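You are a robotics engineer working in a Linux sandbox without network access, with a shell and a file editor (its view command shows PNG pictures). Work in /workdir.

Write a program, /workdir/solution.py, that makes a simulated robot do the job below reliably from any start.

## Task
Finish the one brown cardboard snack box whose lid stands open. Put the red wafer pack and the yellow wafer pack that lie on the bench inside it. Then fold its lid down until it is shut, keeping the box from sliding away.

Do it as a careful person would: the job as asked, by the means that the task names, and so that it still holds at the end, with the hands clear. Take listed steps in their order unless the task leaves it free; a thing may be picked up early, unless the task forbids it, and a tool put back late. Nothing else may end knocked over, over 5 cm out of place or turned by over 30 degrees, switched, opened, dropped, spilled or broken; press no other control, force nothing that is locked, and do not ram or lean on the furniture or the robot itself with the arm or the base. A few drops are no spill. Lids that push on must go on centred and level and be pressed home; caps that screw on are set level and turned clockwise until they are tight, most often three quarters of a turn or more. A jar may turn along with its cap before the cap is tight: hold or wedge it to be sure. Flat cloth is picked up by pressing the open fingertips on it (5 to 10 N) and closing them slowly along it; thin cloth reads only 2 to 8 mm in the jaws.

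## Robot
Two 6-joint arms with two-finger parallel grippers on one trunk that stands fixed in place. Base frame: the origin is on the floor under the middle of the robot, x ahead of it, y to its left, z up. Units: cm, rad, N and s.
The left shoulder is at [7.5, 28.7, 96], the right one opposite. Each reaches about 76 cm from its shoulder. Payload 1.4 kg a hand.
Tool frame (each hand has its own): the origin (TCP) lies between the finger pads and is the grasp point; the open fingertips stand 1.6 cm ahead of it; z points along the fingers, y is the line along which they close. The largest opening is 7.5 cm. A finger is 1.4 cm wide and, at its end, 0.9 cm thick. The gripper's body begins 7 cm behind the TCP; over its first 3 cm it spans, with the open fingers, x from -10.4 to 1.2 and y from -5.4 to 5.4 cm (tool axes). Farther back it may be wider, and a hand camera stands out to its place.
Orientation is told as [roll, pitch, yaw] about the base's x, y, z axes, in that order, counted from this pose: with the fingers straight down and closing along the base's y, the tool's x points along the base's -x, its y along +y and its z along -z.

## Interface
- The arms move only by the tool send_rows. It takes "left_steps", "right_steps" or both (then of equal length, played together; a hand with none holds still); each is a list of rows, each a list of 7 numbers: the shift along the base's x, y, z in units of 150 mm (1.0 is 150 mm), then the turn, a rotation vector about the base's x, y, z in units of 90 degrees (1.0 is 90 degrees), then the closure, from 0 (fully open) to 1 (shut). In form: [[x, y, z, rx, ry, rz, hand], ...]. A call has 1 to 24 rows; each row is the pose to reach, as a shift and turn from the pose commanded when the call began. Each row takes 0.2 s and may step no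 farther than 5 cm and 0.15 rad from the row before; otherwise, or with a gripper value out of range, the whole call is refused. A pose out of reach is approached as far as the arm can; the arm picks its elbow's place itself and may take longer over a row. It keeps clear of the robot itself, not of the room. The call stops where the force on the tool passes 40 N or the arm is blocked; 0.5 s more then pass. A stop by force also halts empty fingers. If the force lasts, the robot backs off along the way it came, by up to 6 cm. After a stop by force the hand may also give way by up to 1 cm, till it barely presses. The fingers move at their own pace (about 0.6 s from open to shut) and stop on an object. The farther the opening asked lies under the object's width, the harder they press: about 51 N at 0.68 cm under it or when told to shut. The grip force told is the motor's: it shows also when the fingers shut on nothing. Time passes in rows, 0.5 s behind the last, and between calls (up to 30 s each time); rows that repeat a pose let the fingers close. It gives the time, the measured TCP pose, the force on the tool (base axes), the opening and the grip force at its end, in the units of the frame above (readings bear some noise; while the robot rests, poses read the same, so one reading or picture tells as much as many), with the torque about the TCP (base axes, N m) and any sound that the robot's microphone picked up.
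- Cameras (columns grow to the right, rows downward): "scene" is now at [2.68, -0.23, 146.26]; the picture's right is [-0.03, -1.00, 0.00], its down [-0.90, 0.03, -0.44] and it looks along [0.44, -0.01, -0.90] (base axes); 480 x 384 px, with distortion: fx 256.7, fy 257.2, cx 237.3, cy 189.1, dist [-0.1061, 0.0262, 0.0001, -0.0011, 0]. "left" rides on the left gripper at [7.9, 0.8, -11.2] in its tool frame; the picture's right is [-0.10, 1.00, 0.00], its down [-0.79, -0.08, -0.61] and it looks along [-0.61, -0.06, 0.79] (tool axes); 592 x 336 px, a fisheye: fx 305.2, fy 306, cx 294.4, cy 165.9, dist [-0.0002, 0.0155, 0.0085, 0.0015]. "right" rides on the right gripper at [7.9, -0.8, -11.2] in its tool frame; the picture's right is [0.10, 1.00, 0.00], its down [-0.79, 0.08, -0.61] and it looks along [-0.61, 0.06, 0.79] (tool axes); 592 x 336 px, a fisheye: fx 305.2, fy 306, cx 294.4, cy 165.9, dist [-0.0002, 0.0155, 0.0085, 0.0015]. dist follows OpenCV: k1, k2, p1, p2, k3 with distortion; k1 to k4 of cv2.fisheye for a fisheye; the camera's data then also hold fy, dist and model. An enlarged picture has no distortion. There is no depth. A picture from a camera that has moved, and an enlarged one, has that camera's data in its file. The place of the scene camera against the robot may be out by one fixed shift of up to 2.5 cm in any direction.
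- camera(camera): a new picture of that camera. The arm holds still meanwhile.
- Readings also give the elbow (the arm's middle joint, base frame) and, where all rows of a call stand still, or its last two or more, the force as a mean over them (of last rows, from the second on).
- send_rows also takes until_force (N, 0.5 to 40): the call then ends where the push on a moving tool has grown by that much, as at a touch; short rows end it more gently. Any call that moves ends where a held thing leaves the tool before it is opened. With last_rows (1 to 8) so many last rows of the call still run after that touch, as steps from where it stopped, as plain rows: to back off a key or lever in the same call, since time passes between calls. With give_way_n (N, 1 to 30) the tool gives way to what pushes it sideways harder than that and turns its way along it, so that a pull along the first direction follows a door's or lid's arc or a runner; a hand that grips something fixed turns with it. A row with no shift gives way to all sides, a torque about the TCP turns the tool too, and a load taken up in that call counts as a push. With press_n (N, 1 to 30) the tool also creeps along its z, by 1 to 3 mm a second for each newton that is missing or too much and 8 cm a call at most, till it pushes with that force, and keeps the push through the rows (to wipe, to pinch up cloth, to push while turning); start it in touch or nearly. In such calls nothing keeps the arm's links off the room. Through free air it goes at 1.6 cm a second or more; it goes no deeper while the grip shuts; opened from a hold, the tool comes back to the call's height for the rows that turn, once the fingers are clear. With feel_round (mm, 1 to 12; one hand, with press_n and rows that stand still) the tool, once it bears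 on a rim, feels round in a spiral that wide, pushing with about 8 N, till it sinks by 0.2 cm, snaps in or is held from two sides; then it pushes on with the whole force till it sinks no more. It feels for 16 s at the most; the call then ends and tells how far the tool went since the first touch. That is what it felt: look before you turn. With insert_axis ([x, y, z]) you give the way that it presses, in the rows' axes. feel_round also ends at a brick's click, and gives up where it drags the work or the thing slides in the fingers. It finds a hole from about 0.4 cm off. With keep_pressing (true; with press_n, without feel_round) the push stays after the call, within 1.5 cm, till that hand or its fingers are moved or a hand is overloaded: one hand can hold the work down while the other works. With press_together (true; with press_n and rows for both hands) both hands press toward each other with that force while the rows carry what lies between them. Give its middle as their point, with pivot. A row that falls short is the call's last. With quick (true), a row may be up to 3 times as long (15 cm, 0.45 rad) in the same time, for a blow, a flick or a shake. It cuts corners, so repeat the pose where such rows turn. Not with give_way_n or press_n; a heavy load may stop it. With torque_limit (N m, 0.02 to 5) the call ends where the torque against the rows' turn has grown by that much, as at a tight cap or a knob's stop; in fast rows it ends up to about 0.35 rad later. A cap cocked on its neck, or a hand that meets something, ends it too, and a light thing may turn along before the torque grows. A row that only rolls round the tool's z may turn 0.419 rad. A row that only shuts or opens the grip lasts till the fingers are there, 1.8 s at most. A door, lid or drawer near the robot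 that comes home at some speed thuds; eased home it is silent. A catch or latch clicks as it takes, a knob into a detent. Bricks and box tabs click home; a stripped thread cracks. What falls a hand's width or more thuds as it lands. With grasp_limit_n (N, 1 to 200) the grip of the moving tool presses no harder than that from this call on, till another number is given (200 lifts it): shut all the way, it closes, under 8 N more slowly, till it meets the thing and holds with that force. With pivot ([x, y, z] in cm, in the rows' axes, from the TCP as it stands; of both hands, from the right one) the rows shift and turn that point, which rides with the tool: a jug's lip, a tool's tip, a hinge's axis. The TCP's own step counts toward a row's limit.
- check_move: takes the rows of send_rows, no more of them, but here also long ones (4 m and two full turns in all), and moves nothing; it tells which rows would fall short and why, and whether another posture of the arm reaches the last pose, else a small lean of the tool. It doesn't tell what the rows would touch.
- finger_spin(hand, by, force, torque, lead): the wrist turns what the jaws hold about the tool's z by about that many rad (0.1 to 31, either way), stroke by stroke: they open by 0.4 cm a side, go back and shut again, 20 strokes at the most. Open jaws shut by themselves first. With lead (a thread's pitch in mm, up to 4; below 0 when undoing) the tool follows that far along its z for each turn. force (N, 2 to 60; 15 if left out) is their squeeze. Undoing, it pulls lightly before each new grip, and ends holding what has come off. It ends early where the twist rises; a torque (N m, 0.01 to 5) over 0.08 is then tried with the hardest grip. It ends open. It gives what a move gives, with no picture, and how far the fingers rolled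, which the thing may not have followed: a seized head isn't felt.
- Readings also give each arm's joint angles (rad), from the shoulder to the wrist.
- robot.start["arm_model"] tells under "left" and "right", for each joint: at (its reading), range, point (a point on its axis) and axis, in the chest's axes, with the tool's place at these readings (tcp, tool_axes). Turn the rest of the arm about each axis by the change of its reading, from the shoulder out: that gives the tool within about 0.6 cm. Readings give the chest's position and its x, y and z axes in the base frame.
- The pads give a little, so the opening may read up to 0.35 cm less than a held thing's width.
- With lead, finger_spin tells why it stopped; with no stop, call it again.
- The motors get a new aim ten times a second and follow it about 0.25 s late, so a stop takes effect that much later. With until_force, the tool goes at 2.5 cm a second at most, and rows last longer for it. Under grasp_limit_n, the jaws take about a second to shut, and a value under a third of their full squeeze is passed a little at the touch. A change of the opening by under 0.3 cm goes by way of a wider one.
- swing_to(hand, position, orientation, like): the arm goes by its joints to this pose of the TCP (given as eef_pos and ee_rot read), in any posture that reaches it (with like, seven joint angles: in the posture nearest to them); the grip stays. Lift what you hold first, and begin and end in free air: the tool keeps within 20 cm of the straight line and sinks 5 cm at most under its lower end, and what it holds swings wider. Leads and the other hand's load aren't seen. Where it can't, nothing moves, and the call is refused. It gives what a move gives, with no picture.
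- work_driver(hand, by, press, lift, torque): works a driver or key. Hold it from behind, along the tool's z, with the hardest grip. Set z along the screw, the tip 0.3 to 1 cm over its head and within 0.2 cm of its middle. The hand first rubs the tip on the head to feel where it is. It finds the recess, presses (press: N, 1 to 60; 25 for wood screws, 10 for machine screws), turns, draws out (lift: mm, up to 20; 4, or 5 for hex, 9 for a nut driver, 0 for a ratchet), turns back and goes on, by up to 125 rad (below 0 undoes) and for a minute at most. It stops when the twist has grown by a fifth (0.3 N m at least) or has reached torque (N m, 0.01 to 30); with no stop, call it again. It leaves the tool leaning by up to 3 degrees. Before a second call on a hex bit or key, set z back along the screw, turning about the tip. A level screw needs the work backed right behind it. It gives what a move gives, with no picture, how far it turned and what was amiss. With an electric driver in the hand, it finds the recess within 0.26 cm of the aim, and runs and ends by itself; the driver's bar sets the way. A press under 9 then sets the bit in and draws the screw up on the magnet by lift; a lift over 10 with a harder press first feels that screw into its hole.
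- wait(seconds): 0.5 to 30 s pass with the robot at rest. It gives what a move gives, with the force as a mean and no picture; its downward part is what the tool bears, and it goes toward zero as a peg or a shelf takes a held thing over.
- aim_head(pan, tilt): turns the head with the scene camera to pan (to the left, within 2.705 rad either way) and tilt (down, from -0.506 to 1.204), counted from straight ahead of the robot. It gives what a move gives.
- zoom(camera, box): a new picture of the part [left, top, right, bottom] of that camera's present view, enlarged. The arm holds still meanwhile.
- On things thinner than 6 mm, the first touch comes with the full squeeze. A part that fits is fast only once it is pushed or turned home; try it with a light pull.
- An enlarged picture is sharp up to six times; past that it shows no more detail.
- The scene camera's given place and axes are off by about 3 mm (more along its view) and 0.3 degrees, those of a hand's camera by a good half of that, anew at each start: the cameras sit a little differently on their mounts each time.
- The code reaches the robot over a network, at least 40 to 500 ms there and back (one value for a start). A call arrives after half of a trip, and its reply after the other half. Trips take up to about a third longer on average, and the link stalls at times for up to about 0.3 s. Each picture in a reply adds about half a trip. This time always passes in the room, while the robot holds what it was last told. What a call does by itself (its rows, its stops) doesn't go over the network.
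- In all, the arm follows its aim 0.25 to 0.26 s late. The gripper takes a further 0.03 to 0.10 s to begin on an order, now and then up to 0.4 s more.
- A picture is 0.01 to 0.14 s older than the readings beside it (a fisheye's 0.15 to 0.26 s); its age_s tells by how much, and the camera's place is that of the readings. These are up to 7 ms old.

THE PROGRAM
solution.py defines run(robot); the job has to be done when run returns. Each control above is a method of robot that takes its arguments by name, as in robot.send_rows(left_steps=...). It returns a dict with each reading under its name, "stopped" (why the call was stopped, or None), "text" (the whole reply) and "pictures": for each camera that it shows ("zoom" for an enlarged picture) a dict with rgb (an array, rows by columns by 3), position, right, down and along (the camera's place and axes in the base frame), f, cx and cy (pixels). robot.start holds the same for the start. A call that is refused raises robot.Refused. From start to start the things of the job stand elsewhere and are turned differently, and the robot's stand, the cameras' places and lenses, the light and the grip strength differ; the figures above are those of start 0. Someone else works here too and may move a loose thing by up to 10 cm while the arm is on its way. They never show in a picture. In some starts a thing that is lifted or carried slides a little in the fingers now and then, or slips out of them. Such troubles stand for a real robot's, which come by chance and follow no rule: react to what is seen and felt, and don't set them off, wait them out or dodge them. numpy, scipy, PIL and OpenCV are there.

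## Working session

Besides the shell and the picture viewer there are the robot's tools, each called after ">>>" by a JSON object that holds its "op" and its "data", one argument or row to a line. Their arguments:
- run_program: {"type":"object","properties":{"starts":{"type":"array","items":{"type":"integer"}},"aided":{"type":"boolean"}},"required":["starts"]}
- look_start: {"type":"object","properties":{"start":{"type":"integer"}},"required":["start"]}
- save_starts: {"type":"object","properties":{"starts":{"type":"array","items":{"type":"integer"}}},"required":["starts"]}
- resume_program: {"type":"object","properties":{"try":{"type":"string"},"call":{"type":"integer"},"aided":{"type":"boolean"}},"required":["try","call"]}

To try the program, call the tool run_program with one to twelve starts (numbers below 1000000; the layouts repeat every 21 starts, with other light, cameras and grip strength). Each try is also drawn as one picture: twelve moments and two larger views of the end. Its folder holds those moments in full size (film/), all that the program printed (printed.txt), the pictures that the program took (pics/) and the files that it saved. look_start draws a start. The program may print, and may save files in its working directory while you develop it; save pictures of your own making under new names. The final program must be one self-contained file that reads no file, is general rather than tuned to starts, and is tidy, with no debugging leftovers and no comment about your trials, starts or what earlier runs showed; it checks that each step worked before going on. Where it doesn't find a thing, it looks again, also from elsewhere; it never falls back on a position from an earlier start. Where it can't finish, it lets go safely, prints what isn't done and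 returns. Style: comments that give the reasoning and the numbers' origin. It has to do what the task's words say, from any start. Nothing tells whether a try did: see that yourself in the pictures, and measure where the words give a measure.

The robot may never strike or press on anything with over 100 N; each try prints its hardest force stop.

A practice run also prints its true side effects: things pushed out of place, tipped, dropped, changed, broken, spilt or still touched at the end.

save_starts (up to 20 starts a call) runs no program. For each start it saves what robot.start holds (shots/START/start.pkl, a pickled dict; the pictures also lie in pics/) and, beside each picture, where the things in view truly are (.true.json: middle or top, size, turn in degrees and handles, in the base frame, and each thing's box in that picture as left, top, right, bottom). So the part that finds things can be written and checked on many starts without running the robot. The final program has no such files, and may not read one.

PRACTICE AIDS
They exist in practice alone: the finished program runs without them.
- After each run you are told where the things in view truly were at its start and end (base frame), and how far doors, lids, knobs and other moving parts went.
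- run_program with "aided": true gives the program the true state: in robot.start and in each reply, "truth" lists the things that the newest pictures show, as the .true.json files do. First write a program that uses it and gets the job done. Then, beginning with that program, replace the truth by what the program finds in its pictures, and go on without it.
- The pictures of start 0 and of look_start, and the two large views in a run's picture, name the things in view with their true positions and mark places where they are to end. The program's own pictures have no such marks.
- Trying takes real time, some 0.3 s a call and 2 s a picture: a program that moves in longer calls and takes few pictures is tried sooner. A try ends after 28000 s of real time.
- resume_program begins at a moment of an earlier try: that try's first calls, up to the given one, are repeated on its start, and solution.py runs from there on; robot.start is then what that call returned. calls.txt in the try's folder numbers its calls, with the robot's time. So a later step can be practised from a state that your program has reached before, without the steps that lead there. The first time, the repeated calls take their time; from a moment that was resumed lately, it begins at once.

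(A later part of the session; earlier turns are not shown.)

```bash
cd /workdir; cat src/b_vision.py
```

```text
# ---------------------------------------------------------------------------------- vision

# Where things are sought: the stretch of bench that the arms can work on.
WORK_LOW, WORK_HIGH = np.array([32.0, -54.0]), np.array([78.0, 44.0])
BENCH_GUESS = 72.0       # only starts the search; the box's size in the picture tells the height
GOOD_FIT = 0.47          # share of a model's edges found: right fits reach 0.6, wrong ones 0.4

Shape = namedtuple("Shape", "faces points tangents")
Fit = namedtuple("Fit", "score count pose")


def block_faces(half):
    """The faces at -x, +x, -y, +y, -z and +z, with their corners anticlockwise from outside."""
    return corners(half)[[[0, 1, 3, 2], [4, 6, 7, 5], [0, 4, 5, 1], [2, 3, 7, 6], [0, 2, 6, 4], [1, 5, 7, 3]]]


def shape_of(faces, lines=(), step=0.5):
    """Faces, and points every so many cm along their edges and along further lines."""
    edges = {tuple(sorted((tuple(face[k - 1]), tuple(face[k])))) for face in faces for k in range(4)}
    points, tangents = [], []
    for a, b in np.array(sorted(edges) + list(lines)):
        count = int(np.linalg.norm(b - a) / step)
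        points.append(a + np.outer((np.arange(count) + 0.5) / count, b - a))
        tangents.append(np.tile(unit(b - a), (count, 1)))
    return Shape(faces, np.concatenate(points), np.concatenate(tangents))


def lid_faces(angle):
    """The lid's top, its front flap and its two side flaps."""
    half = np.array([LID_X, LID_LENGTH / 2, FLAP / 2])
    return to_world(lid_frame(angle), block_faces(half)[[0, 1, 2, 5]] - half * [0, 1, 1])


def box_shape(lid):
    tray = block_faces(np.array([BOX_X, BOX_Y, BOX_H / 2]))[:5] + BOX_H / 2 * Z
    return shape_of(np.concatenate([tray, lid_faces(lid)]))


def face_patches(faces, step):
    """The middles of small patches that tile the faces, and their normals times their areas."""
    middles, normals = [], []
    for corner, a, _, b in faces:
        counts = [max(2, round(np.linalg.norm(end - corner) / step)) for end in (a, b)]
        s, t = grid(*[(np.arange(n) + 0.5) / n for n in counts])
        middles.append(corner + np.outer(s, a - corner) + np.outer(t, b - corner))
        normals.append(np.tile(np.cross(a - corner, b - corner) / len(s), (len(s), 1)))
    return np.concatenate(middles), np.concatenate(normals)


PACK_SHAPE = shape_of(block_faces(PACK), [[(s * PACK[0], STRIPE, PACK[2]) for s in (-1, 1)]], 0.3)
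PACK_PATCHES = face_patches(PACK_SHAPE.faces, 0.5)


def hidden(eye, points, faces):
    """Which of the points lie behind one of the faces."""
    corner, a, b = faces[:, 0], faces[:, 1] - faces[:, 0], faces[:, 3] - faces[:, 0]
    normals, rays = np.cross(a, b), points - eye
    t = ((corner - eye) * normals).sum(1) / (rays @ normals.T + 1e-9)
    hits = eye + t[..., None] * rays[:, None] - corner
    within = [np.abs((hits * e).sum(-1) / (e * e).sum(-1) - 0.5) < 0.5 for e in (a, b)]
    nearer = (t > 0) & ((1 - t) * np.linalg.norm(rays, axis=1)[:, None] > 0.15)
    return (nearer & within[0] & within[1]).any(1)


def camera_of(picture):
    axes = np.column_stack([picture[name] for name in ("right", "down", "along")])
    return Pose(np.asarray(picture["position"], float), rot(rotvec(axes)))


class View:
    """An enlarged (so undistorted) picture, taken by a camera with the given pose in the room."""

    def __init__(self, picture, camera):
        self.camera, self.f = camera, picture["f"]
        self.centre = np.array([picture["cx"], picture["cy"]])
        # Logarithms make contrast and colour independent of the light; the 12 tames dark grain.
        logs = np.log(cv2.GaussianBlur(picture["rgb"].astype(np.float32), (0, 0), 0.9) + 12)
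        hues = logs[..., :2] - logs[..., 1:]
        grey = hues[np.linalg.norm(hues, axis=2) < 0.15]       # the bench tells the colour cast
        self.redness, self.yellowness = np.moveaxis(hues - (np.median(grey, 0) if len(grey) else 0), 2, 0)
        self.tones = np.dstack([logs.mean(2), 1.5 * self.redness, 1.5 * self.yellowness])
        self.free = np.pad(np.ones(np.subtract(logs.shape[:2], 8), bool), 4)

    def project(self, points):
        local = to_local(self.camera, points)
        return self.centre + self.f * local[..., :2] / np.maximum(local[..., 2:], 0.5)

    def on_level(self, pixel, height):
        ray = self.camera.R @ np.append((pixel - self.centre) / self.f, 1)
        return self.camera.p + ray * (height - self.camera.p[2]) / min(ray[2], -1e-3)

    def index(self, pixels):
        """Rows and columns; pixels outside the picture fall on its border, which is never free."""
        columns, rows = np.moveaxis(np.rint(pixels).astype(int), -1, 0)
        return rows.clip(0, self.free.shape[0] - 1), columns.clip(0, self.free.shape[1] - 1)

    def without(self, solids):
        """The view less what some convex solids, each given by its corners, cover."""
        covered = np.zeros(self.free.shape, np.uint8)
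        for solid in solids:
            if to_local(self.camera, solid)[:, 2].max() > 0.5:
                cv2.fillConvexPoly(covered, cv2.convexHull(np.rint(self.project(solid)).astype(np.int32)), 1)
        view = copy.copy(self)
        view.free = self.free & (cv2.dilate(covered, np.ones((7, 7), np.uint8)) == 0)
        return view

    def coloured(self, colour):
        """The limits lie between the (redness, yellowness) measured on the red pack (1.0, -0.3), the
        yellow one (0.2, 1.0), the orange mat (0.5, 0.5) and card (0.12 to 0.25, 0.16 to 0.45).  Print
        and glare pale a colour toward (0, 0)."""
        r, y = self.redness, self.yellowness
        return self.free & {"red": (r > 0.25) & (y < 0.1),
                            "yellow": (y > np.clip(0.2 + 2.5 * r, 0.35, 0.65)) & (r > -0.1) & (r < 0.42),
                            "card": (r > 0.04) & (r < 0.37) & (y > 0.06) & (y < 0.65)}[colour]

    def edge_maps(self):
        """For each of eight directions, how clear an edge across it runs near each pixel."""
        dx, dy = cv2.Sobel(self.tones, -1, 1, 0) / 8, cv2.Sobel(self.tones, -1, 0, 1) / 8
        maps = []
        for c, s in ((np.cos(a), np.sin(a)) for a in np.arange(8) * np.pi / 8):
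            slope = np.linalg.norm(dx * c + dy * s, axis=2) - np.linalg.norm(dy * c - dx * s, axis=2)
            strength = edge_strength(slope).astype(np.float32)
            maps.append(cv2.GaussianBlur(cv2.dilate(strength, np.ones((3, 3))), (0, 0), 2.0))
        return np.dstack(maps)

    def edges_in_sight(self, shape, pose):
        """The model's edge points that the picture can show, their pixels and normals there."""
        points = to_world(pose, shape.points)
        pixels = self.project(points)
        along = unit(self.project(points + 0.05 * shape.tangents @ pose.R.T) - pixels + 1e-9)
        seen = self.free[self.index(pixels)] & (to_local(self.camera, points)[:, 2] > 2)
        seen &= ~hidden(to_local(pose, self.camera.p), shape.points, shape.faces)
        return points[seen], pixels[seen], (along[:, ::-1] * [-1, 1])[seen]

    def edge_scores(self, shape, pose, shifts):
        """How well the model's edges lie on edges of the picture after each of some small shifts."""
        points, _, normals = self.edges_in_sight(shape, pose)
        direction = np.rint(np.arctan2(normals[:, 1], normals[:, 0]) * 8 / np.pi).astype(int) % 8
        index = self.index(self.project(points + shifts[:, None]))
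        return (self.edge_maps[(*index, direction)] * self.free[index]).sum(1) / max(len(points), 20)

    def nearest_edges(self, pixels, normals, reach):
        """How many pixels along each normal the likeliest edge lies, and its strength."""
        steps = np.arange(-reach - 1.5, reach + 1.6, 0.5)
        spots = (pixels[:, None, None] + steps[:, None, None] * normals[:, None, None]
                 + np.linspace(-3, 3, 5)[:, None] * (normals[:, ::-1] * [1, -1])[:, None, None])
        tones = cv2.remap(self.tones, spots.reshape(len(pixels), -1, 2).astype(np.float32), None,
                          cv2.INTER_LINEAR, borderMode=cv2.BORDER_REPLICATE).reshape(*spots.shape[:3], 3)
        # A true edge has the same slope on five neighbouring normals; grain and print have not.
        slopes = tones[:, 2:] - tones[:, :-2]
        mean = slopes.mean(2)
        slope = (np.linalg.norm(mean, axis=-1)
                 - 0.5 * np.linalg.norm(slopes - mean[:, :, None], axis=-1).mean(2))
        before, here, after = slope[:, :-2], slope[:, 1:-1], slope[:, 2:]
        strength = edge_strength(here) * ((here >= after) & (here > before))
        offset = steps[2:-2] + np.clip(0.25 * (after - before) / np.maximum(2 * here - after - before, 1e-6),
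                                       -0.25, 0.25)
        best = np.arange(len(pixels)), (strength * np.exp(-0.5 * (offset / reach) ** 2)).argmax(1)
        return offset[best], strength[best]


def edge_strength(slope):
    """From 0 to 1; half at 2.5 % a pixel, the faint step between two faces of card."""
    slope = np.maximum(slope, 0)
    return slope / (slope + 0.025)


def fit_edges(view, shape, pose, spread, reaches, expected=None, pivot=None):
    """Move a model until its edges lie on those of the picture, sought ever fewer pixels away.

    spread: how far its shifts and its turns (about the pivot) are thought to stray from expected.
    """
    expected = expected or pose
    pivot = to_local(expected, expected.p if pivot is None else pivot)
    doubt = np.diag(np.asarray(spread, float) ** -2)
    for reach in reaches:
        points, pixels, normals = view.edges_in_sight(shape, pose)
        if len(points) < 20:
            return Fit(0.0, len(points), pose)
        offsets, strength = view.nearest_edges(pixels, normals, reach)
        centre = to_world(pose, pivot)[0]
        by_shift = np.column_stack([((view.project(points + 0.01 * e) - pixels) * normals).sum(1) / 0.01
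                                    for e in (X, Y, Z)])
        rates = np.hstack([by_shift, np.cross(points - centre, by_shift)])
        strayed = np.append(centre - to_world(expected, pivot)[0], rotvec(pose.R @ expected.R.T))
        step = np.zeros(6)
        for _ in range(4):                              # least squares that discount outliers
            weights = (strength / (1 + ((offsets - rates @ step) / (0.35 * reach)) ** 2) / (0.5 * reach)) ** 2
            step = np.linalg.solve((rates.T * weights) @ rates + doubt,
                                   (rates.T * weights) @ offsets - doubt @ strayed)
        R = rot(step[3:]) @ pose.R
        pose = Pose(centre + step[:3] - R @ pivot, R)
    return Fit(np.mean(strength * np.exp(-0.5 * (offsets - rates @ step) ** 2)), len(points), pose)


def best_fit(fits):
    """A fit to few edge points is discounted: they are easily matched by chance."""
    return max(fits, key=lambda fit: fit.score * fit.count / (fit.count + 30))


def fit_nearby(view, shape, expected, span, spread, pivot=None):
    """Fit a model that may lie up to span cm across the line of sight from where it is expected."""
    ray = expected.p + 5 * Z - view.camera.p
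    across = unit(np.cross(ray, view.camera.R[:, 1]))
    steps = np.linspace(-span, span, min(41, 1 + 2 * int(span * view.f / np.linalg.norm(ray) / 3 + 1)))
    a, b = grid(steps, steps)
    shifts = np.outer(a, across) + np.outer(b, np.cross(unit(ray), across))
    scores = view.edge_scores(shape, expected, shifts).astype(np.float32).reshape(len(steps), -1)
    peaks = np.flatnonzero(scores >= cv2.dilate(scores, np.ones((5, 5))))
    peaks = peaks[np.argsort(-scores.ravel()[peaks])[:4]]
    return best_fit([fit_edges(view, shape, shifted(expected, shifts[k]), spread,
                               (16, 12, 10, 7, 5, 3, 3, 2, 2), expected, pivot) for k in peaks])


# How a thing may stray as the head camera sees it: it stands level, and the camera's axes are good
# to 0.3 degrees.  The bench's height is open until the box is found.
BOX_SPREAD = (3, 3, 5, 0.006, 0.006, 0.2)


def search_box(view, lid, bench):
    """The likeliest pose of a box with its lid at this angle, anywhere on the bench, or None."""
    shape, card = box_shape(lid), view.coloured("card") | view.coloured("red") | view.coloured("yellow")
    skin = face_patches(shape.faces, 3.0)[0]

    def on_card(poses):
        return card[view.index(view.project(to_world(poses, skin)))].mean(-1)

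    x, y = grid(*[np.arange(low, high) for low, high in zip(WORK_LOW, WORK_HIGH)])
    places = np.column_stack([x, y, 0 * x + bench])
    places = places[card[view.index(view.project(places + BOX_H / 2 * Z))]]
    guesses = []
    for R in turn(Z, rad(np.arange(0, 360, 10))):
        # Other card lies about too, so the edges decide among the places that are all on card.
        # Within 8 cm the same edges are in sight.
        fitting = places[on_card(Pose(places, R)) > 0.85]
        for cell in np.unique(fitting // 8, axis=0):
            near = fitting[(fitting // 8 == cell).all(1)]
            scores = view.edge_scores(shape, Pose(near[0], R), near - near[0]) + on_card(Pose(near, R))
            guesses.append((scores.max(), Pose(near[scores.argmax()], R)))
    guesses.sort(key=lambda guess: -guess[0])
    fits = [fit_edges(view, shape, pose, BOX_SPREAD, (6, 4, 3, 2, 2)) for _, pose in guesses[:12]]
    return max(fits, key=lambda fit: fit.score * np.sqrt(fit.count) * on_card(fit.pose) ** 2, default=None)


def measure_lid(view, pose):
    """The lid's angle at which the box's edges match best.  Each edge point counts for the angle
    if it is found and against it if not, since a shut lid's edges would match an open box's rim."""
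    def support(angle):
        _, pixels, normals = view.edges_in_sight(box_shape(angle), pose)
        offsets, strength = view.nearest_edges(pixels, normals, 3)
        return np.sum(strength * np.exp(-0.5 * (offsets / 1.8) ** 2) - 0.3)

    rough = max(rad(np.arange(0, 124, 3)), key=support)
    return max(rough + rad(np.arange(-2, 2.1, 0.5)), key=support)


def pack_blobs(view, colour, distance):
    """Masks of the patches of a pack's colour, largest first, with its white print filled in."""
    cm = view.f / distance
    mask = cv2.morphologyEx(view.coloured(colour).astype(np.uint8), cv2.MORPH_OPEN, np.ones((2, 2)))
    near = cv2.distanceTransform(1 - mask, cv2.DIST_L2, 3) < 0.8 * cm
    labels = cv2.connectedComponents(near.astype(np.uint8))[1] * mask
    areas, blobs = np.bincount(labels.ravel())[1:], []
    for k in np.argsort(-areas)[:6]:
        if areas[k] > 1.5 * cm**2:
            hull = cv2.convexHull(cv2.findNonZero((labels == 1 + k).astype(np.uint8)))
            blobs.append((cv2.fillConvexPoly(np.zeros_like(mask), hull, 1) > 0) & view.free)
    return blobs


def overlap(view, blob, poses):
    """For poses of a pack: the area that its picture shares with the blob, over that of both."""
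    middles, normals = PACK_PATCHES
    points = to_world(poses, middles)
    facing = ((view.camera.p - points) * (normals @ np.swapaxes(poses.R, -1, -2))).sum(-1)
    depth = np.maximum(to_local(view.camera, points)[..., 2], 2)
    index = view.index(view.project(points))
    inside = blob[index]
    white = (middles[:, 1] < STRIPE) & (normals[:, 2] != 0)
    areas = np.maximum(facing, 0) * view.f**2 / depth**3 * view.free[index] * (inside | ~white)
    shared = np.minimum((areas * inside).sum(-1), blob.sum())
    return shared / (areas.sum(-1) + blob.sum() - shared)


def climb(score, start, steps):
    """Pattern search: step to the best neighbour, and halve the steps where none is better."""
    pattern = np.array(list(itertools.product((0, -1, 1), repeat=len(steps))))
    steps, halved = np.asarray(steps, float), 0
    for _ in range(20):
        scores = score(start + pattern * steps)
        best = scores.argmax()
        start = start + pattern[best] * steps
        if best == 0:
            steps, halved = steps / 2, halved + 1
            if halved == 4:
                break
    return start


def fit_pack(view, blob, poses_of, families, steps, spread):
    """The best pose of a pack for a blob, or None if no pack would look like it.

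    poses_of turns rows of numbers into poses.  The best row of each family is improved, first by
    its outline and then by its edges.
    """
    def score(rows):
        return overlap(view, blob, poses_of(rows))

    fits = []
    for rows in families:
        start = poses_of(climb(score, rows[score(rows).argmax()], steps)[None])
        fit = fit_edges(view, PACK_SHAPE, take(start, 0), spread, (6, 4, 3, 2, 2))
        shared = overlap(view, blob, stack([fit.pose]))[0]
        fits.append(fit._replace(score=shared * (0.6 + 0.6 * fit.score)))
    fit = max(fits, key=lambda fit: fit.score)
    return fit if fit.score > 0.55 else None


def over_walls(view, box):
    """The view less what the box hides of things as low as a pack."""
    faces = box_shape(box.lid).faces[[0, 1, 2, 3, 5, 6, 7, 8]]
    faces[..., 2] = np.maximum(faces[..., 2], 2 * PACK[2])
    return view.without(to_world(box.pose, faces))


def blobs_on_bench(view, colour, bench):
    """The patches of a pack's colour that lie where things are sought, each with its place."""
    found = []
    for blob in pack_blobs(view, colour, 1.3 * (view.camera.p[2] - bench)):
        middle = view.on_level(np.argwhere(blob).mean(0)[::-1], bench + 1.5)
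        if (WORK_LOW < middle[:2]).all() and (middle[:2] < WORK_HIGH).all():
            found.append((blob, middle))
    return found


def find_pack(view, colour, box, rise=0.15, tilt=0.01, heights=(0,)):
    """The fit of a pack that lies flat or on its edge at one of some heights over the bench, or None.

    rise and tilt: how far it may seem to stray from that, by the doubt in the camera's pose.
    """
    view, bench, fits = over_walls(view, box), box.pose.p[2], []
    for (blob, middle), height in itertools.product(blobs_on_bench(view, colour, bench), heights):
        for roll, half in ((0, PACK[2]), (90, PACK[1]), (-90, PACK[1])):
            def poses_of(rows):
                return Pose(rows[:, :3], turn(Z, rows[:, 3]) @ turn(X, rad(roll)))

            families = [np.column_stack(grid(middle[0] + [-2, 0, 2], middle[1] + [-2, 0, 2], [bench + height + half],
                                             rad(np.arange(first, first + 180, 15))))
                        for first in ((0, 180) if roll == 0 else (0,))]
            fit = fit_pack(view, blob, poses_of, families, (1, 1, 0.4 * (rise > 0.3), 0.13),
                           (1, 1, rise, tilt, tilt, 0.1))
            if fit:                                     # in doubt, it lies flat on the bench
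                fits.append(fit._replace(score=fit.score - 0.05 * (roll != 0) - 0.01 * height))
    return max(fits, key=lambda fit: fit.score, default=None)


def find_held(view, colour, tool, expected):
    """The pack between the jaws, where it can only slide and swing along their faces, or None."""
    def poses_of(rows):
        local = compose(invert(tool), expected)
        return compose(tool, Pose(local.p + rows[:, :3], turn(Y, rows[:, 3]) @ local.R))

    blobs = pack_blobs(view, colour, 12.0)
    rows = np.column_stack(grid(np.arange(-3, 3.1), [0], np.arange(-1, 2.1), rad(np.arange(-60, 61, 10))))
    unmoved = np.zeros((1, 4))
    return blobs and fit_pack(view, blobs[0], poses_of, [unmoved, rows], (0.5, 0.2, 0.5, 0.1),
                              (0.5, 0.5, 0.5, 0.1, 0.1, 0.1)) or None


def hand_solids(tool, width):
    """Convex pieces of the fingers and the palm, which stand in the hand camera's picture."""
    solids = []
    for s in (-1, 1):
        rings = [[(x, s * (width / 2 + t), z) for x in (low, high) for t in (0, thick)]
                 for z, low, high, thick in FINGER]
        solids += [a + b for a, b in zip(rings, rings[1:])]
    solids.append(list(itertools.product((-9.6, 0.9), (-5, 5), (-5.7, -8.5))))
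    return to_world(tool, np.array(solids))


def bare_spots(view, box):
    """Places on the bench with 8 cm of plain grey all round: room for a pack and the fingers."""
    smooth = cv2.GaussianBlur(view.tones, (0, 0), 1.0)
    slope = np.linalg.norm(np.dstack(np.gradient(smooth, axis=(0, 1))), axis=2)
    plain = view.free & (slope < 0.02) & (np.hypot(view.redness, view.yellowness) < 0.08)
    labels = cv2.connectedComponents(plain.astype(np.uint8), connectivity=4)[1]
    angles = rad(np.arange(0, 360, 10))
    ring = np.column_stack([np.cos(angles), np.sin(angles), 0 * angles])
    around = labels[view.index(view.project(box.pose.p + 13 * ring))]
    if not around.any():
        return np.zeros((0, 3))
    bench = labels == np.bincount(around[around > 0]).argmax()      # the patch that the box is on
    x, y = grid(*[np.arange(low, high, 2.5) for low, high in zip(WORK_LOW, WORK_HIGH)])
    spots = np.column_stack([x, y, 0 * x + box.pose.p[2]])
    disc = np.concatenate([radius * ring for radius in range(9)])
    return spots[bench[view.index(view.project(spots[:, None] + disc))].all(1)]
```

```bash
cd /workdir; cat src/c_planning.py
```

```text
# -------------------------------------------------------------------------------- planning

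GRIP_OPENING = 6.2       # about 1 cm on either side of a pack
RELEASE_GAP = 0.9        # the jaws part by this much to let go: there is little room in the box
HOVER = 7.0              # a hand looks at a pack from this far back along its fingers
RELAY_COST = 4.0         # plans are rated in cm of drop; a second grip is worth so much

Plan = namedtuple("Plan", "cost arm grasp spot")
Release = namedtuple("Release", "cost pose entry landing")


class Room:
    """What is known of the bench, in the frame of the head camera's pictures."""

    def __init__(self, box, packs):
        self.box, self.packs = box, packs
        self.bench = box.pose.p[2]

    def without(self, colour):
        return Room(self.box, {c: pack for c, pack in self.packs.items() if c != colour})

    def having(self, colour, pack):
        return Room(self.box, {**self.packs, colour: pack})

    def with_lid(self, angle):
        return Room(Box(self.box.pose, angle), self.packs)

    def in_box(self, pack):
        """Whether the pack lies between the walls and leaves the lid room to shut."""
        points = to_local(self.box.pose, to_world(pack, corners(PACK)))
        return bool((np.abs(points).max(0) < [BOX_X + 0.6, BOX_Y + 0.6, BOX_H]).all())

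    def distance(self, points):
        """From the box and the packs; the bench is left to the caller."""
        return np.minimum.reduce([wall_distance(self.box, points), lid_distance(self.box, points)]
                                 + [block_distance(lying(a), points) for a in self.packs.values()])


class Arm:
    """An arm, with the shift and twist from its readings to where it is in the room's frame."""

    def __init__(self, side):
        self.side = side
        self.shift, self.twist = np.zeros(3), np.eye(3)

    def to_reading(self, pose):
        return Pose(pose.p - self.shift, self.twist.T @ pose.R)

    def from_reading(self, pose):
        return Pose(pose.p + self.shift, self.twist @ pose.R)

    def joints(self, pose):
        return joints_for(self.side, self.to_reading(pose))[0]

    def reach(self, pose):
        """The cm of stretch to spare; 0.05 rad left in a joint counts as 1 cm."""
        q, stretch = joints_for(self.side, self.to_reading(pose))
        return np.minimum(stretch, 20 * np.minimum(q - LOWEST, HIGHEST - q).min(-1))

    def heading(self, point):
        return np.arctan2(point[1] - SIDE[self.side] * BASE[1], point[0] - BASE[0])

    def balls(self, pose):
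        """Centres and radii of the balls that cover the arm and the hand but for its fingers."""
        read, centres, radii = arm_at(self.side, self.joints(pose))
        centres = (centres - read.p[..., None, :]) @ self.twist.T + pose.p[..., None, :]
        return (np.concatenate([to_world(pose, PALM[:, :3]), centres], -2),
                np.concatenate([PALM[:, 3], radii]))

    def outline(self, pose, width):
        """The same with a few balls more for the fingers: to keep the two arms apart."""
        centres, radii = self.balls(pose)
        fingers = np.array([(x, s * (width / 2 + 0.5), z) for s in (-1, 1)
                            for x, z in ((0, 0.5), (-1.3, -2), (-1, -5), (-4, -4.5), (-7.5, -5.8))])
        return (np.concatenate([centres, to_world(pose, fingers)], -2),
                np.concatenate([radii, np.full(len(fingers), 1.9)]))

    def clearance(self, room, pose, width, held=None):
        """How far the arm and its load are from the things.  Fingers and load may near the bench."""
        points = finger_points(width)
        if held is not None:
            points = np.concatenate([points, block_points(held)])
        centres, radii = self.balls(pose)
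        rest = np.minimum(room.distance(centres), centres[..., 2] - room.bench) - radii
        return np.minimum(room.distance(to_world(pose, points)).min(-1), rest.min(-1))


def block_points(block):
    """Points on the four long edges of a block."""
    along, across, up = grid(np.linspace(-1, 1, 11), (-1, 1), (-1, 1))
    return to_world(block.pose, np.column_stack([along, across, up]) * block.half)


def low_points(width, held=None):
    """The points of the tool that can come nearest to the bench: fingertips and load."""
    tips = np.array([(x, s * (width / 2 + t), TIP[2])
                     for x in FINGER[-1, 1:3] for s in (-1, 1) for t in (0, FINGER[-1, 3])])
    return tips if held is None else np.concatenate([tips, to_world(held.pose, corners(held.half))])


def gap_between(a, b):
    """The least distance between two sets of balls, of which the first may be a stack."""
    apart = np.linalg.norm(a[0][..., :, None, :] - b[0], axis=-1) - a[1][:, None] - b[1]
    return apart.min((-2, -1))


def short_of(value, wanted):
    return np.maximum(wanted - value, 0)


def hover_of(grasp):
    return shifted(grasp, -HOVER * grasp.R[..., 2])


def lift_of(grasp):
    """Halfway between straight up and back along the fingers, which spares the arm's reach."""
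    return shifted(grasp, 5.0 * unit(Z - grasp.R[..., 2]))


def held_after(grasp, pack):
    block = lying(pack)
    return Block(compose(invert(grasp), block.pose), block.half)


def grasps(arm, room, colour):
    """Grips across the pack's width, cheapest first, as (cost, pitch, offset, pose).

    Pitching the hand along the pack costs the grip nothing, up to 44 degrees, where the camera
    nears the bench.  Rolling or skewing it worsens the grip and is only done to gain reach: at 15
    degrees of roll the upper fingertip still meets the pack's side.
    """
    block, others = lying(room.packs[colour]), room.without(colour)
    flip, pitch, roll, skew, offset = grid((0, 180), (0, 10, 20, 28, 36, 44), (-15, -10, -5, 0, 5, 10, 15),
                                           (-28, -14, 0, 14, 28), (0, -1.5, 1.5, -3))
    R = block.pose.R @ turn(Z, rad(flip + skew)) @ turn(X, rad(roll)) @ turn(Y, -rad(pitch)) @ DOWN
    forward = apply(block.pose.R @ turn(Z, rad(flip)), X)
    # The pads' middle, 0.8 cm behind the tips, goes over the pack, the lowest tip 0.35 cm over the
    # surface that the pack lies on.
    p = block.pose.p + offset[:, None] * forward - 0.5 * apply(R, TIP)
    base = block.pose.p[2] - block.half[2]
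    p[:, 2] += base + 0.35 - to_world(Pose(p, R), low_points(GRIP_OPENING))[..., 2].min(-1)
    poses = Pose(p, R)
    reach = np.minimum.reduce([arm.reach(a) for a in (poses, hover_of(poses), lift_of(poses))])
    cost = ((roll / 10) ** 2 + (skew / 12) ** 2 + 0.15 * offset**2 + 0.4 * short_of(reach, 2.0)
            + 0.5 * short_of(44, pitch + 4) / 4)
    index = np.flatnonzero(reach > 0.7)
    if not len(index):
        return []
    poses = take(poses, index)
    clear = np.minimum.reduce([arm.clearance(others, a, GRIP_OPENING)
                               for a in (poses, hover_of(poses), lift_of(poses))])
    cost = cost[index] + 1.5 * short_of(clear, 1.5)
    return [(cost[k], pitch[index[k]], offset[index[k]], take(poses, k))
            for k in np.argsort(cost) if clear[k] > 0.4]


def box_landings(room, half, side_costs):
    """Places in the box for a pack, as arrays of x, y, yaw, cost.

    Two packs fit side by side either way round.  The first is to leave room for the second;
    side_costs tells what each of its four places makes the second one cost.  Where the hand cannot
    get there, one pack goes on top of the other: 4 cm of the box's 6.4.
    """
    spots = [(x, s * y, 0) for s in (-1, 1) for y in (2.1, 2.5, 2.9) for x in (-0.8, 0, 0.8)]
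    spots += [(s * x, 0, 90) for s in (-1, 1) for x in (2.2, 2.7, 3.2, 3.7)]
    spots += [(0, y, 0) for y in (-1.4, 0, 1.4)] + [(x, 0, 90) for x in (-1.4, 0, 1.4)]
    spots += [(0, 0, yaw) for yaw in (-45, -20, 20, 45)]
    x, y, yaw = np.array(spots, float).T
    cost = 0.1 * np.abs(x) * (yaw == 0)
    inside = [pack for pack in room.packs.values() if room.in_box(pack)]
    if inside:
        landed = compose(room.box.pose, Pose(np.column_stack([x, y, 0 * x + FLOOR + 1]), turn(Z, rad(yaw))))
        outline = to_world(landed, block_points(Block(Pose(0 * Z, np.eye(3)), half * [1, 1, 0])))
        gap = block_distance(lying(inside[0]), outline).min(-1)
        cost += np.where(gap < 0.1, 3.0, short_of(gap, 0.7))
    else:
        left = np.where(yaw == 0, ROOM_Y + np.abs(y), ROOM_X + np.abs(x)) - half[1]
        beside = (left > 5.3) & np.isin(yaw, (0, 90)) & (np.hypot(x, y) > 2)
        side = np.where(yaw == 0, y > 0, 2 + (x > 0))
        cost += np.where(beside, short_of(left, 6.6) + np.asarray(side_costs)[side], 6.0)
    return x, y, rad(yaw), cost


def best_release(arm, room, held, frame, landings, bound=np.inf):
    """The pose from which the held pack drops least into one of the landings, or None.

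    The pack may be let go tilted, and is raised until the hand has room.
    """
    x, y, yaw, cost = landings
    k, flip, pitch, roll = grid(np.arange(len(x)), (0, np.pi), (-20, -10, 0, 10, 20), np.arange(-32, 33, 8))
    R = frame.R @ turn(Z, yaw[k] + flip) @ turn(Y, rad(pitch)) @ turn(X, rad(roll))
    middle = to_world(frame, np.column_stack([x[k], y[k], 0 * x[k]]))
    poses = compose(Pose(middle, R), invert(held.pose))
    width = 2 * held.half[1] + RELEASE_GAP
    lowest = to_world(poses, low_points(width, held))[..., 2].min(-1)
    rise = frame.p[2] + FLOOR + 0.2 - lowest
    poses = shifted(poses, rise[:, None] * Z)
    cost = cost[k] + rise - held.half[2] + 0.5 * (pitch / 15) ** 2 + 0.8 * (roll / 25) ** 2
    entries = shifted(poses, (BOX_H + 1.5) * Z)
    reach = np.minimum(arm.reach(poses), arm.reach(entries))
    cost = np.where(reach > 0.7, cost + 0.4 * short_of(reach, 2.0), np.inf)
    # Heights and poses are tried in the order of their cost before the clearance is known, until
    # none can beat the best.
    heights = np.arange(0, BOX_H - 1, 0.5)
    costs = cost[:, None] + heights + 0.5 * short_of(2.5, heights)
    order = np.argsort(costs, axis=None)
    best = None
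    for first in range(0, min(len(order), 6000), 150):
        i, h = np.unravel_index(order[first:first + 150], costs.shape)
        if not costs[i[0], h[0]] < bound:
            break
        raised = shifted(take(poses, i), heights[h, None] * Z)
        clear = arm.clearance(room, raised, width, held)
        for j in np.flatnonzero(clear > 0.3):
            if costs[i[j], h[j]] + 2.5 * short_of(clear[j], 0.8) < bound:
                pose, entry = take(raised, j), take(entries, i[j])
                way = Pose(np.linspace(pose.p, entry.p, 6), np.tile(pose.R, (6, 1, 1)))
                least = arm.clearance(room, way, width, held).min()
                total = costs[i[j], h[j]] + 2.5 * short_of(least, 0.8)
                if least > 0.3 and total < bound:
                    spot = k[i[j]]
                    bound, best = total, Release(total, pose, entry, (x[spot], y[spot], yaw[spot]))
    return best


def release_in_box(arm, room, held, side_costs=(0, 0, 0, 0), bound=np.inf):
    return best_release(arm, room, held, room.box.pose, box_landings(room, held.half, side_costs), bound)


def direct_plan(arms, room, colour, side_costs=(0, 0, 0, 0), bound=np.inf):
    """The cheapest way to take a pack into the box with one grip, or None."""
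    best, tried = None, set()
    options = [(*grasp, arm) for arm in arms for grasp in grasps(arm, room, colour)]
    for cost, pitch, offset, grasp, arm in sorted(options, key=lambda option: option[0]):
        if cost < bound and (arm.side, pitch, offset) not in tried:
            tried.add((arm.side, pitch, offset))
            held = held_after(grasp, room.packs[colour])
            release = release_in_box(arm, room.without(colour), held, side_costs, bound - cost)
            if release:
                bound = cost + release.cost
                best = Plan(bound, arm, grasp, None)
    return best


def ideal_grips(arms, room):
    """For each arm, the pack as it is held in a plain, fully pitched grip, a little behind its middle."""
    R = turn(Y, -rad(44)) @ DOWN
    grasp = Pose(np.array([-1.5, 0, 0.1]), R)
    return [(arm, held_after(grasp, Pose(0 * Z, np.eye(3)))) for arm in arms]


def costs_of_sides(arms, room, colour):
    """What the other pack will cost to put in, for each of the four sides that this one may take."""
    second = [c for c, pack in room.packs.items() if c != colour and not room.in_box(pack)]
    if not second:
        return np.zeros(4)
    able = [arm for arm in arms if grasps(arm, room, second[0])] or arms
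    costs = []
    for x, y, yaw in ((0, -2.7, 0), (0, 2.7, 0), (-3.4, 0, 90), (3.4, 0, 90)):
        first = compose(room.box.pose, Pose(np.array([x, y, FLOOR + PACK[2]]), turn(Z, rad(yaw))))
        later, cost = room.without(second[0]).having(colour, first), 8.0
        for arm, held in ideal_grips(able, later):
            release = release_in_box(arm, later, held, bound=cost)
            cost = release.cost if release else cost
        costs.append(cost)
    return np.array(costs) - min(costs)


def spot_landings(yaws):
    return np.zeros(len(yaws)), np.zeros(len(yaws)), np.asarray(yaws, float), np.zeros(len(yaws))


def relay_plan(arms, room, colour, spots, side_costs, bound=np.inf):
    """The cheapest way to move a pack to one of the spots, from which one grip takes it in, or None."""
    pack, others, best = room.packs[colour], room.without(colour), None
    k, skew = grid(np.arange(len(spots)), rad([0, -20, 20, -40, 40]))
    firsts = [(*grasp, arm) for arm in arms for grasp in grasps(arm, room, colour)[:6]]
    for second, ideal in ideal_grips(arms, others):
        release = release_in_box(second, others, ideal, side_costs, bound - RELAY_COST)
        if not release or not len(k):
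            continue
        laid = Pose(spots[k] + PACK[2] * Z, turn(Z, second.heading(spots[k].T) + skew))
        regrasp = compose(laid, invert(ideal.pose))
        costs = (RELAY_COST + release.cost + np.abs(skew) + 0.03 * np.linalg.norm(laid.p - pack.p, axis=1)
                 + 3 * short_of(second.reach(regrasp), 3) + short_of(second.clearance(others, regrasp, GRIP_OPENING), 3))
        for cost, _, _, grasp, first in firsts:
            held = held_after(grasp, pack)
            for flip in (0, np.pi):
                put = compose(Pose(laid.p, laid.R @ turn(Z, flip)), invert(held.pose))
                reach = np.minimum(first.reach(put), first.reach(shifted(put, (BOX_H + 1.5) * Z)))
                totals = costs + 0.5 * cost + 3 * short_of(reach, 2)
                for i in np.argsort(totals)[:8]:
                    if totals[i] < bound and reach[i] > 1 and first.clearance(others, take(put, i), FULL_OPENING, held) > 2:
                        bound, best = totals[i], Plan(totals[i], first, grasp, Pose(spots[k[i]], laid.R[i]))
    return best


def box_looks(arm, room, margin):
    """Poses from which the hand's camera sees the box and as much of its floor as may be, best
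    first and well apart.  The fingers leave the view free up to 25 degrees off the tool's z."""
    target = room.box.pose.p + 5 * Z
    swing, pitch, spin, off, distance = grid((-25, 0, 25), (0, 12, 24, 36, 48), (-80, -40, 0, 40, 80),
                                             (8, 16), (26, 31, 36))
    R = turn(Z, arm.heading(target) + rad(swing)) @ turn(Y, -rad(pitch)) @ turn(Z, rad(spin)) @ DOWN
    eyes = target - distance[:, None] * apply(R @ turn(Y, -rad(off)), Z)
    poses = Pose(eyes - apply(R, CAMERA), R)
    index = np.flatnonzero(arm.reach(poses) > 2)
    index = index[arm.clearance(room, take(poses, index), FULL_OPENING) > margin]
    floor = np.column_stack(grid(np.linspace(-5.5, 5.5, 6), np.linspace(-4.5, 4.5, 6), [2.0]))
    faces = box_shape(room.box.lid).faces
    costs = [4 * hidden(to_local(room.box.pose, eyes[k]), floor, faces).mean() + distance[k] / 15
             + abs(spin[k]) / 100 + abs(swing[k]) / 80 + abs(off[k] - 16) / 40 for k in index]
    chosen = []
    for k in index[np.argsort(costs)]:
        if len(chosen) < 3 and all(np.linalg.norm(eyes[k] - eyes[j]) > 7 for j in chosen):
            chosen.append(k)
    return [take(poses, k) for k in chosen]


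def route(arm, room, goal, width, held, other, margin):
    """Joint angles at the corners of a short and low way from the arm's pose to the goal, or None.

    Between corners the joints turn evenly, which stays within reach.  The way may begin and end
    with a step up, back along the fingers or toward the shoulder.  other: the other arm's balls.
    """
    def steps_from(pose):
        inward = -turn(Z, arm.heading(pose.p)) @ X
        steps = [0 * Z, -5 * pose.R[:, 2], -10 * pose.R[:, 2] + 3 * Z]
        steps += [up * Z + back * inward for up, back in
                  ((4, 0), (8, 0), (13, 0), (19, 0), (2, 7), (9, 5), (15, 6), (22, 7), (12, 14), (24, 15))]
        poses = Pose(pose.p + np.array(steps), np.tile(pose.R, (len(steps), 1, 1)))
        return arm.joints(take(poses, (arm.reach(poses) > 0.3) | (np.arange(len(steps)) == 0)))

    def tool(q):
        return arm.from_reading(arm_at(arm.side, q)[0])

    def room_at(poses):
        """The clearance, with 2 cm more asked over the bench, for what else lies there."""
        height = to_world(poses, low_points(width, held))[..., 2].min(-1) - room.bench
        return np.minimum.reduce([arm.clearance(room, poses, width, held), height - 1,
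                                  gap_between(arm.outline(poses, width), other) - 1])

    starts, goals = steps_from(arm.pose), steps_from(goal)
    ends = tool(np.array([starts[0], goals[0]]))
    end_room, options = room_at(ends), []
    for a, b in itertools.product(starts, goals):
        way = np.array([starts[0], a, b, goals[0]])
        places = tool(way).p
        lengths = np.maximum(np.linalg.norm(np.diff(places, axis=0), axis=1), 12 * np.abs(np.diff(way, axis=0)).max(1))
        # A load is kept low and off the bench's near edge, since it may slip.
        exposure = 0 if held is None else (places[1:3, 2].sum() - 2 * room.bench
                                           + 3 * short_of(places[:, 0].min(), ends.p[:, 0].min() - 1))
        options.append((lengths.sum() + 0.5 * exposure, way, lengths))
    best, bound = None, np.inf
    for cost, way, lengths in sorted(options, key=lambda option: option[0]):
        if cost < bound:
            poses = tool(np.concatenate([np.linspace(a, b, 2 + int(length / 2))
                                         for a, b, length in zip(way, way[1:], lengths)]))
            # Near an end that is itself tight, the clearance has only to grow.
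            apart = np.linalg.norm(poses.p[:, None] - ends.p, axis=-1)
            clear = room_at(poses)
            cost += 40 * short_of(clear, np.minimum(margin, (end_room + 0.2 * apart).min(1))).max()
            if cost < bound and clear.min() > min(0.5, end_room.min() - 0.3):
                best, bound = way, cost
    return best


Closing = namedtuple("Closing", "cost pusher R touch angles holder stop leave")

# The lid is pushed to from behind with shut fingers.  Places for their tips, along the hinge and
# away from it: well out for leverage, but 2.2 cm inside the edges.  Those at the sides serve a lid
# that leans away from the robot, which a hand can only hook from the side.
TOUCHES = [(0, 9.4)] + [(s * x, r) for x, r in ((2.5, 9.4), (4.7, 9.2), (4.7, 7.0)) for s in (-1, 1)]
SHUT_FINGERS = finger_points(0, 0.4) - TIP


def tool_turns(arm, point):
    """Many orientations for a hand that works near the point, and what their oddness costs."""
    swing, pitch, spin = grid(np.arange(-90, 91, 15), np.arange(10, 81, 10), np.arange(-100, 101, 25))
    R = turn(Z, arm.heading(point) + rad(swing)) @ turn(Y, -rad(pitch))
    R = R @ turn(Z, rad(spin - swing * np.cos(rad(pitch)))) @ DOWN
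    return R, 0.5 * (spin / 90) ** 2 + 0.5 * (swing / 80) ** 2


def push_poses(box, R, touch, angles):
    """Tool poses that hold the lid at these angles, and the slant of the touch at each.

    Where the tips cannot lie on the lid, the fingers' side bears on its edge and pushes askew.
    """
    lid = compose(box.pose, lid_frame(angles))
    x, y, z = np.moveaxis(SHUT_FINGERS @ (R.T @ lid.R), -1, 0)
    beyond = np.maximum(np.abs(x + touch[0]) - LID_X, touch[1] - y - LID_LENGTH)
    rise, more = (np.where(beyond < grown, -z, 0).max(-1) for grown in (0, 1))
    tips = np.column_stack([touch[0] + 0 * rise, -touch[1] + 0 * rise, rise])
    return Pose(lid.p + apply(lid.R, tips) - R @ TIP, np.tile(R, (len(angles), 1, 1))), np.arctan(more - rise)


def way_behind(box, first):
    """The two poses by which the fingers get to the first push: back along them, and off the lid."""
    behind = shifted(first, 1.8 * compose(box.pose, lid_frame(box.lid)).R[:, 2])
    return shifted(behind, -5.0 * first.R[..., 2]), behind


def pushes(arm, room, angles):
    """The best ways for an arm to push the lid through the angles, as (cost, R, touch, poses)."""
    turns, oddness = tool_turns(arm, room.box.pose.p)
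    lid, options = compose(room.box.pose, lid_frame(angles[[0, -1]])), []
    for touch in TOUCHES:
        # The last push had better go down the fingers than across them.
        costs = oddness + 0.2 * abs(touch[0]) + 0.3 * (9.4 - touch[1]) + 2 * short_of(-turns[:, 2, 2], 0.75)
        first, last = (Pose(tip - apply(turns, TIP), turns)
                       for tip in to_world(lid, np.array([[touch[0], -touch[1], 1.5]]))[:, 0])
        for k in np.flatnonzero(np.minimum(arm.reach(first), arm.reach(last)) > 0.5):
            slant = np.degrees(push_poses(room.box, turns[k], touch, angles[:1])[1][0])
            # With friction at about 0.5, a push more than 63 degrees askew would jam.
            if slant < 58:
                options.append((costs[k] + (short_of(20, slant) / 20) ** 2, turns[k], touch))
    chosen = []
    for cost, R, touch in sorted(options, key=lambda option: option[0]):
        poses = push_poses(room.box, R, touch, angles)[0]
        before = stack(way_behind(room.box, take(poses, 0)))
        reach = min(arm.reach(poses).min(), arm.reach(before).min())
        if reach > 0.5 and arm.clearance(room, before, 0).min() > 0.8:
            centres, radii = arm.balls(poses)
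            clear = min((np.minimum(room.with_lid(angle).distance(at), at[:, 2] - room.bench) - radii).min()
                        for angle, at in zip(angles, centres))
            if clear > 0.8:
                chosen.append((cost + short_of(clear, 2) + short_of(reach, 2), R, touch, poses))
                if len(chosen) == 40:
                    break
    return chosen


def before_stop(box, stop):
    return shifted(stop, 2.0 * (Z - stop.R[..., 2] - box.pose.R[:, 1]))


def stops(arm, room, angles):
    """Poses with shut fingers against the middle of the front wall, as (cost, pose, at how many of
    the angles the lid is clear of the hand)."""
    box, fingers = room.box, finger_points(0)
    turns, oddness = tool_turns(arm, box.pose.p - BOX_Y * box.pose.R[:, 1])
    seen = (fingers - TIP) @ np.swapaxes(turns, -1, -2) @ box.pose.R
    # The tips stand 2 cm high: over anything flat on the bench and under the lid's flap.
    ahead = np.where(seen[..., 2] < BOX_H - 2, seen[..., 1], 0).max(1)
    tips = np.column_stack([0 * ahead, -BOX_Y - ahead, 2 + 0 * ahead])
    poses = Pose(to_world(box.pose, tips) - apply(turns, TIP), turns)
    reach = np.minimum(arm.reach(poses), arm.reach(before_stop(box, poses)))
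    costs = oddness + short_of(reach, 2) + ahead
    chosen = []
    for k in sorted(np.flatnonzero(reach > 0.5), key=lambda k: costs[k]):
        pose = take(poses, k)
        (centres, radii), points = arm.balls(pose), to_world(pose, fingers)
        clear = (np.minimum(room.distance(centres), centres[:, 2] - room.bench) - radii).min()
        if clear > 1.2 and points[:, 2].min() > room.bench + 1.2:
            free = [min(lid_distance(lid, points).min(), (lid_distance(lid, centres) - radii).min()) > 0.9
                    for lid in (Box(box.pose, angle) for angle in angles)]
            chosen.append((costs[k] + short_of(clear, 3), pose, (free + [False]).index(False)))
            if len(chosen) == 60:
                break
    return chosen


def closing_plan(arms, room, end):
    """Which hand pushes the lid to the angle end and how, and how the other stops the box, or None.

    The push drives the box forward while the lid is upright and hardly at all under 50 degrees.
    The holder stays as long as there is room for it: up to the angle with the index leave.
    """
    angles = np.linspace(room.box.lid, end, 2 + int((room.box.lid - end) / rad(9)))
    best = None
    for pusher, holder in (arms, arms[::-1]):
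        ways = pushes(pusher, room, angles)
        holds = [(*stop, holder.outline(stop[1], 0)) for stop in stops(holder, room, angles)] if ways else []
        for cost, R, touch, poses in ways:
            options = [Closing(cost + 2 + np.degrees(angles[0]) / 5, pusher, R, touch, angles, None, None, 0)]
            sweep = pusher.outline(poses, 0)
            for more, stop, count, balls in holds:
                if best is None or cost + more < best.cost:
                    leave = ((gap_between(sweep, balls) > 2.5)[:count].tolist() + [False]).index(False) - 1
                    if leave > 0:
                        left = np.degrees(angles[leave] - end)
                        options.append(Closing(cost + more + left / 30 + short_of(50, left) / 4,
                                               pusher, R, touch, angles, holder, stop, leave))
            best = min(options + ([best] if best else []), key=lambda option: option.cost)
    return best
```

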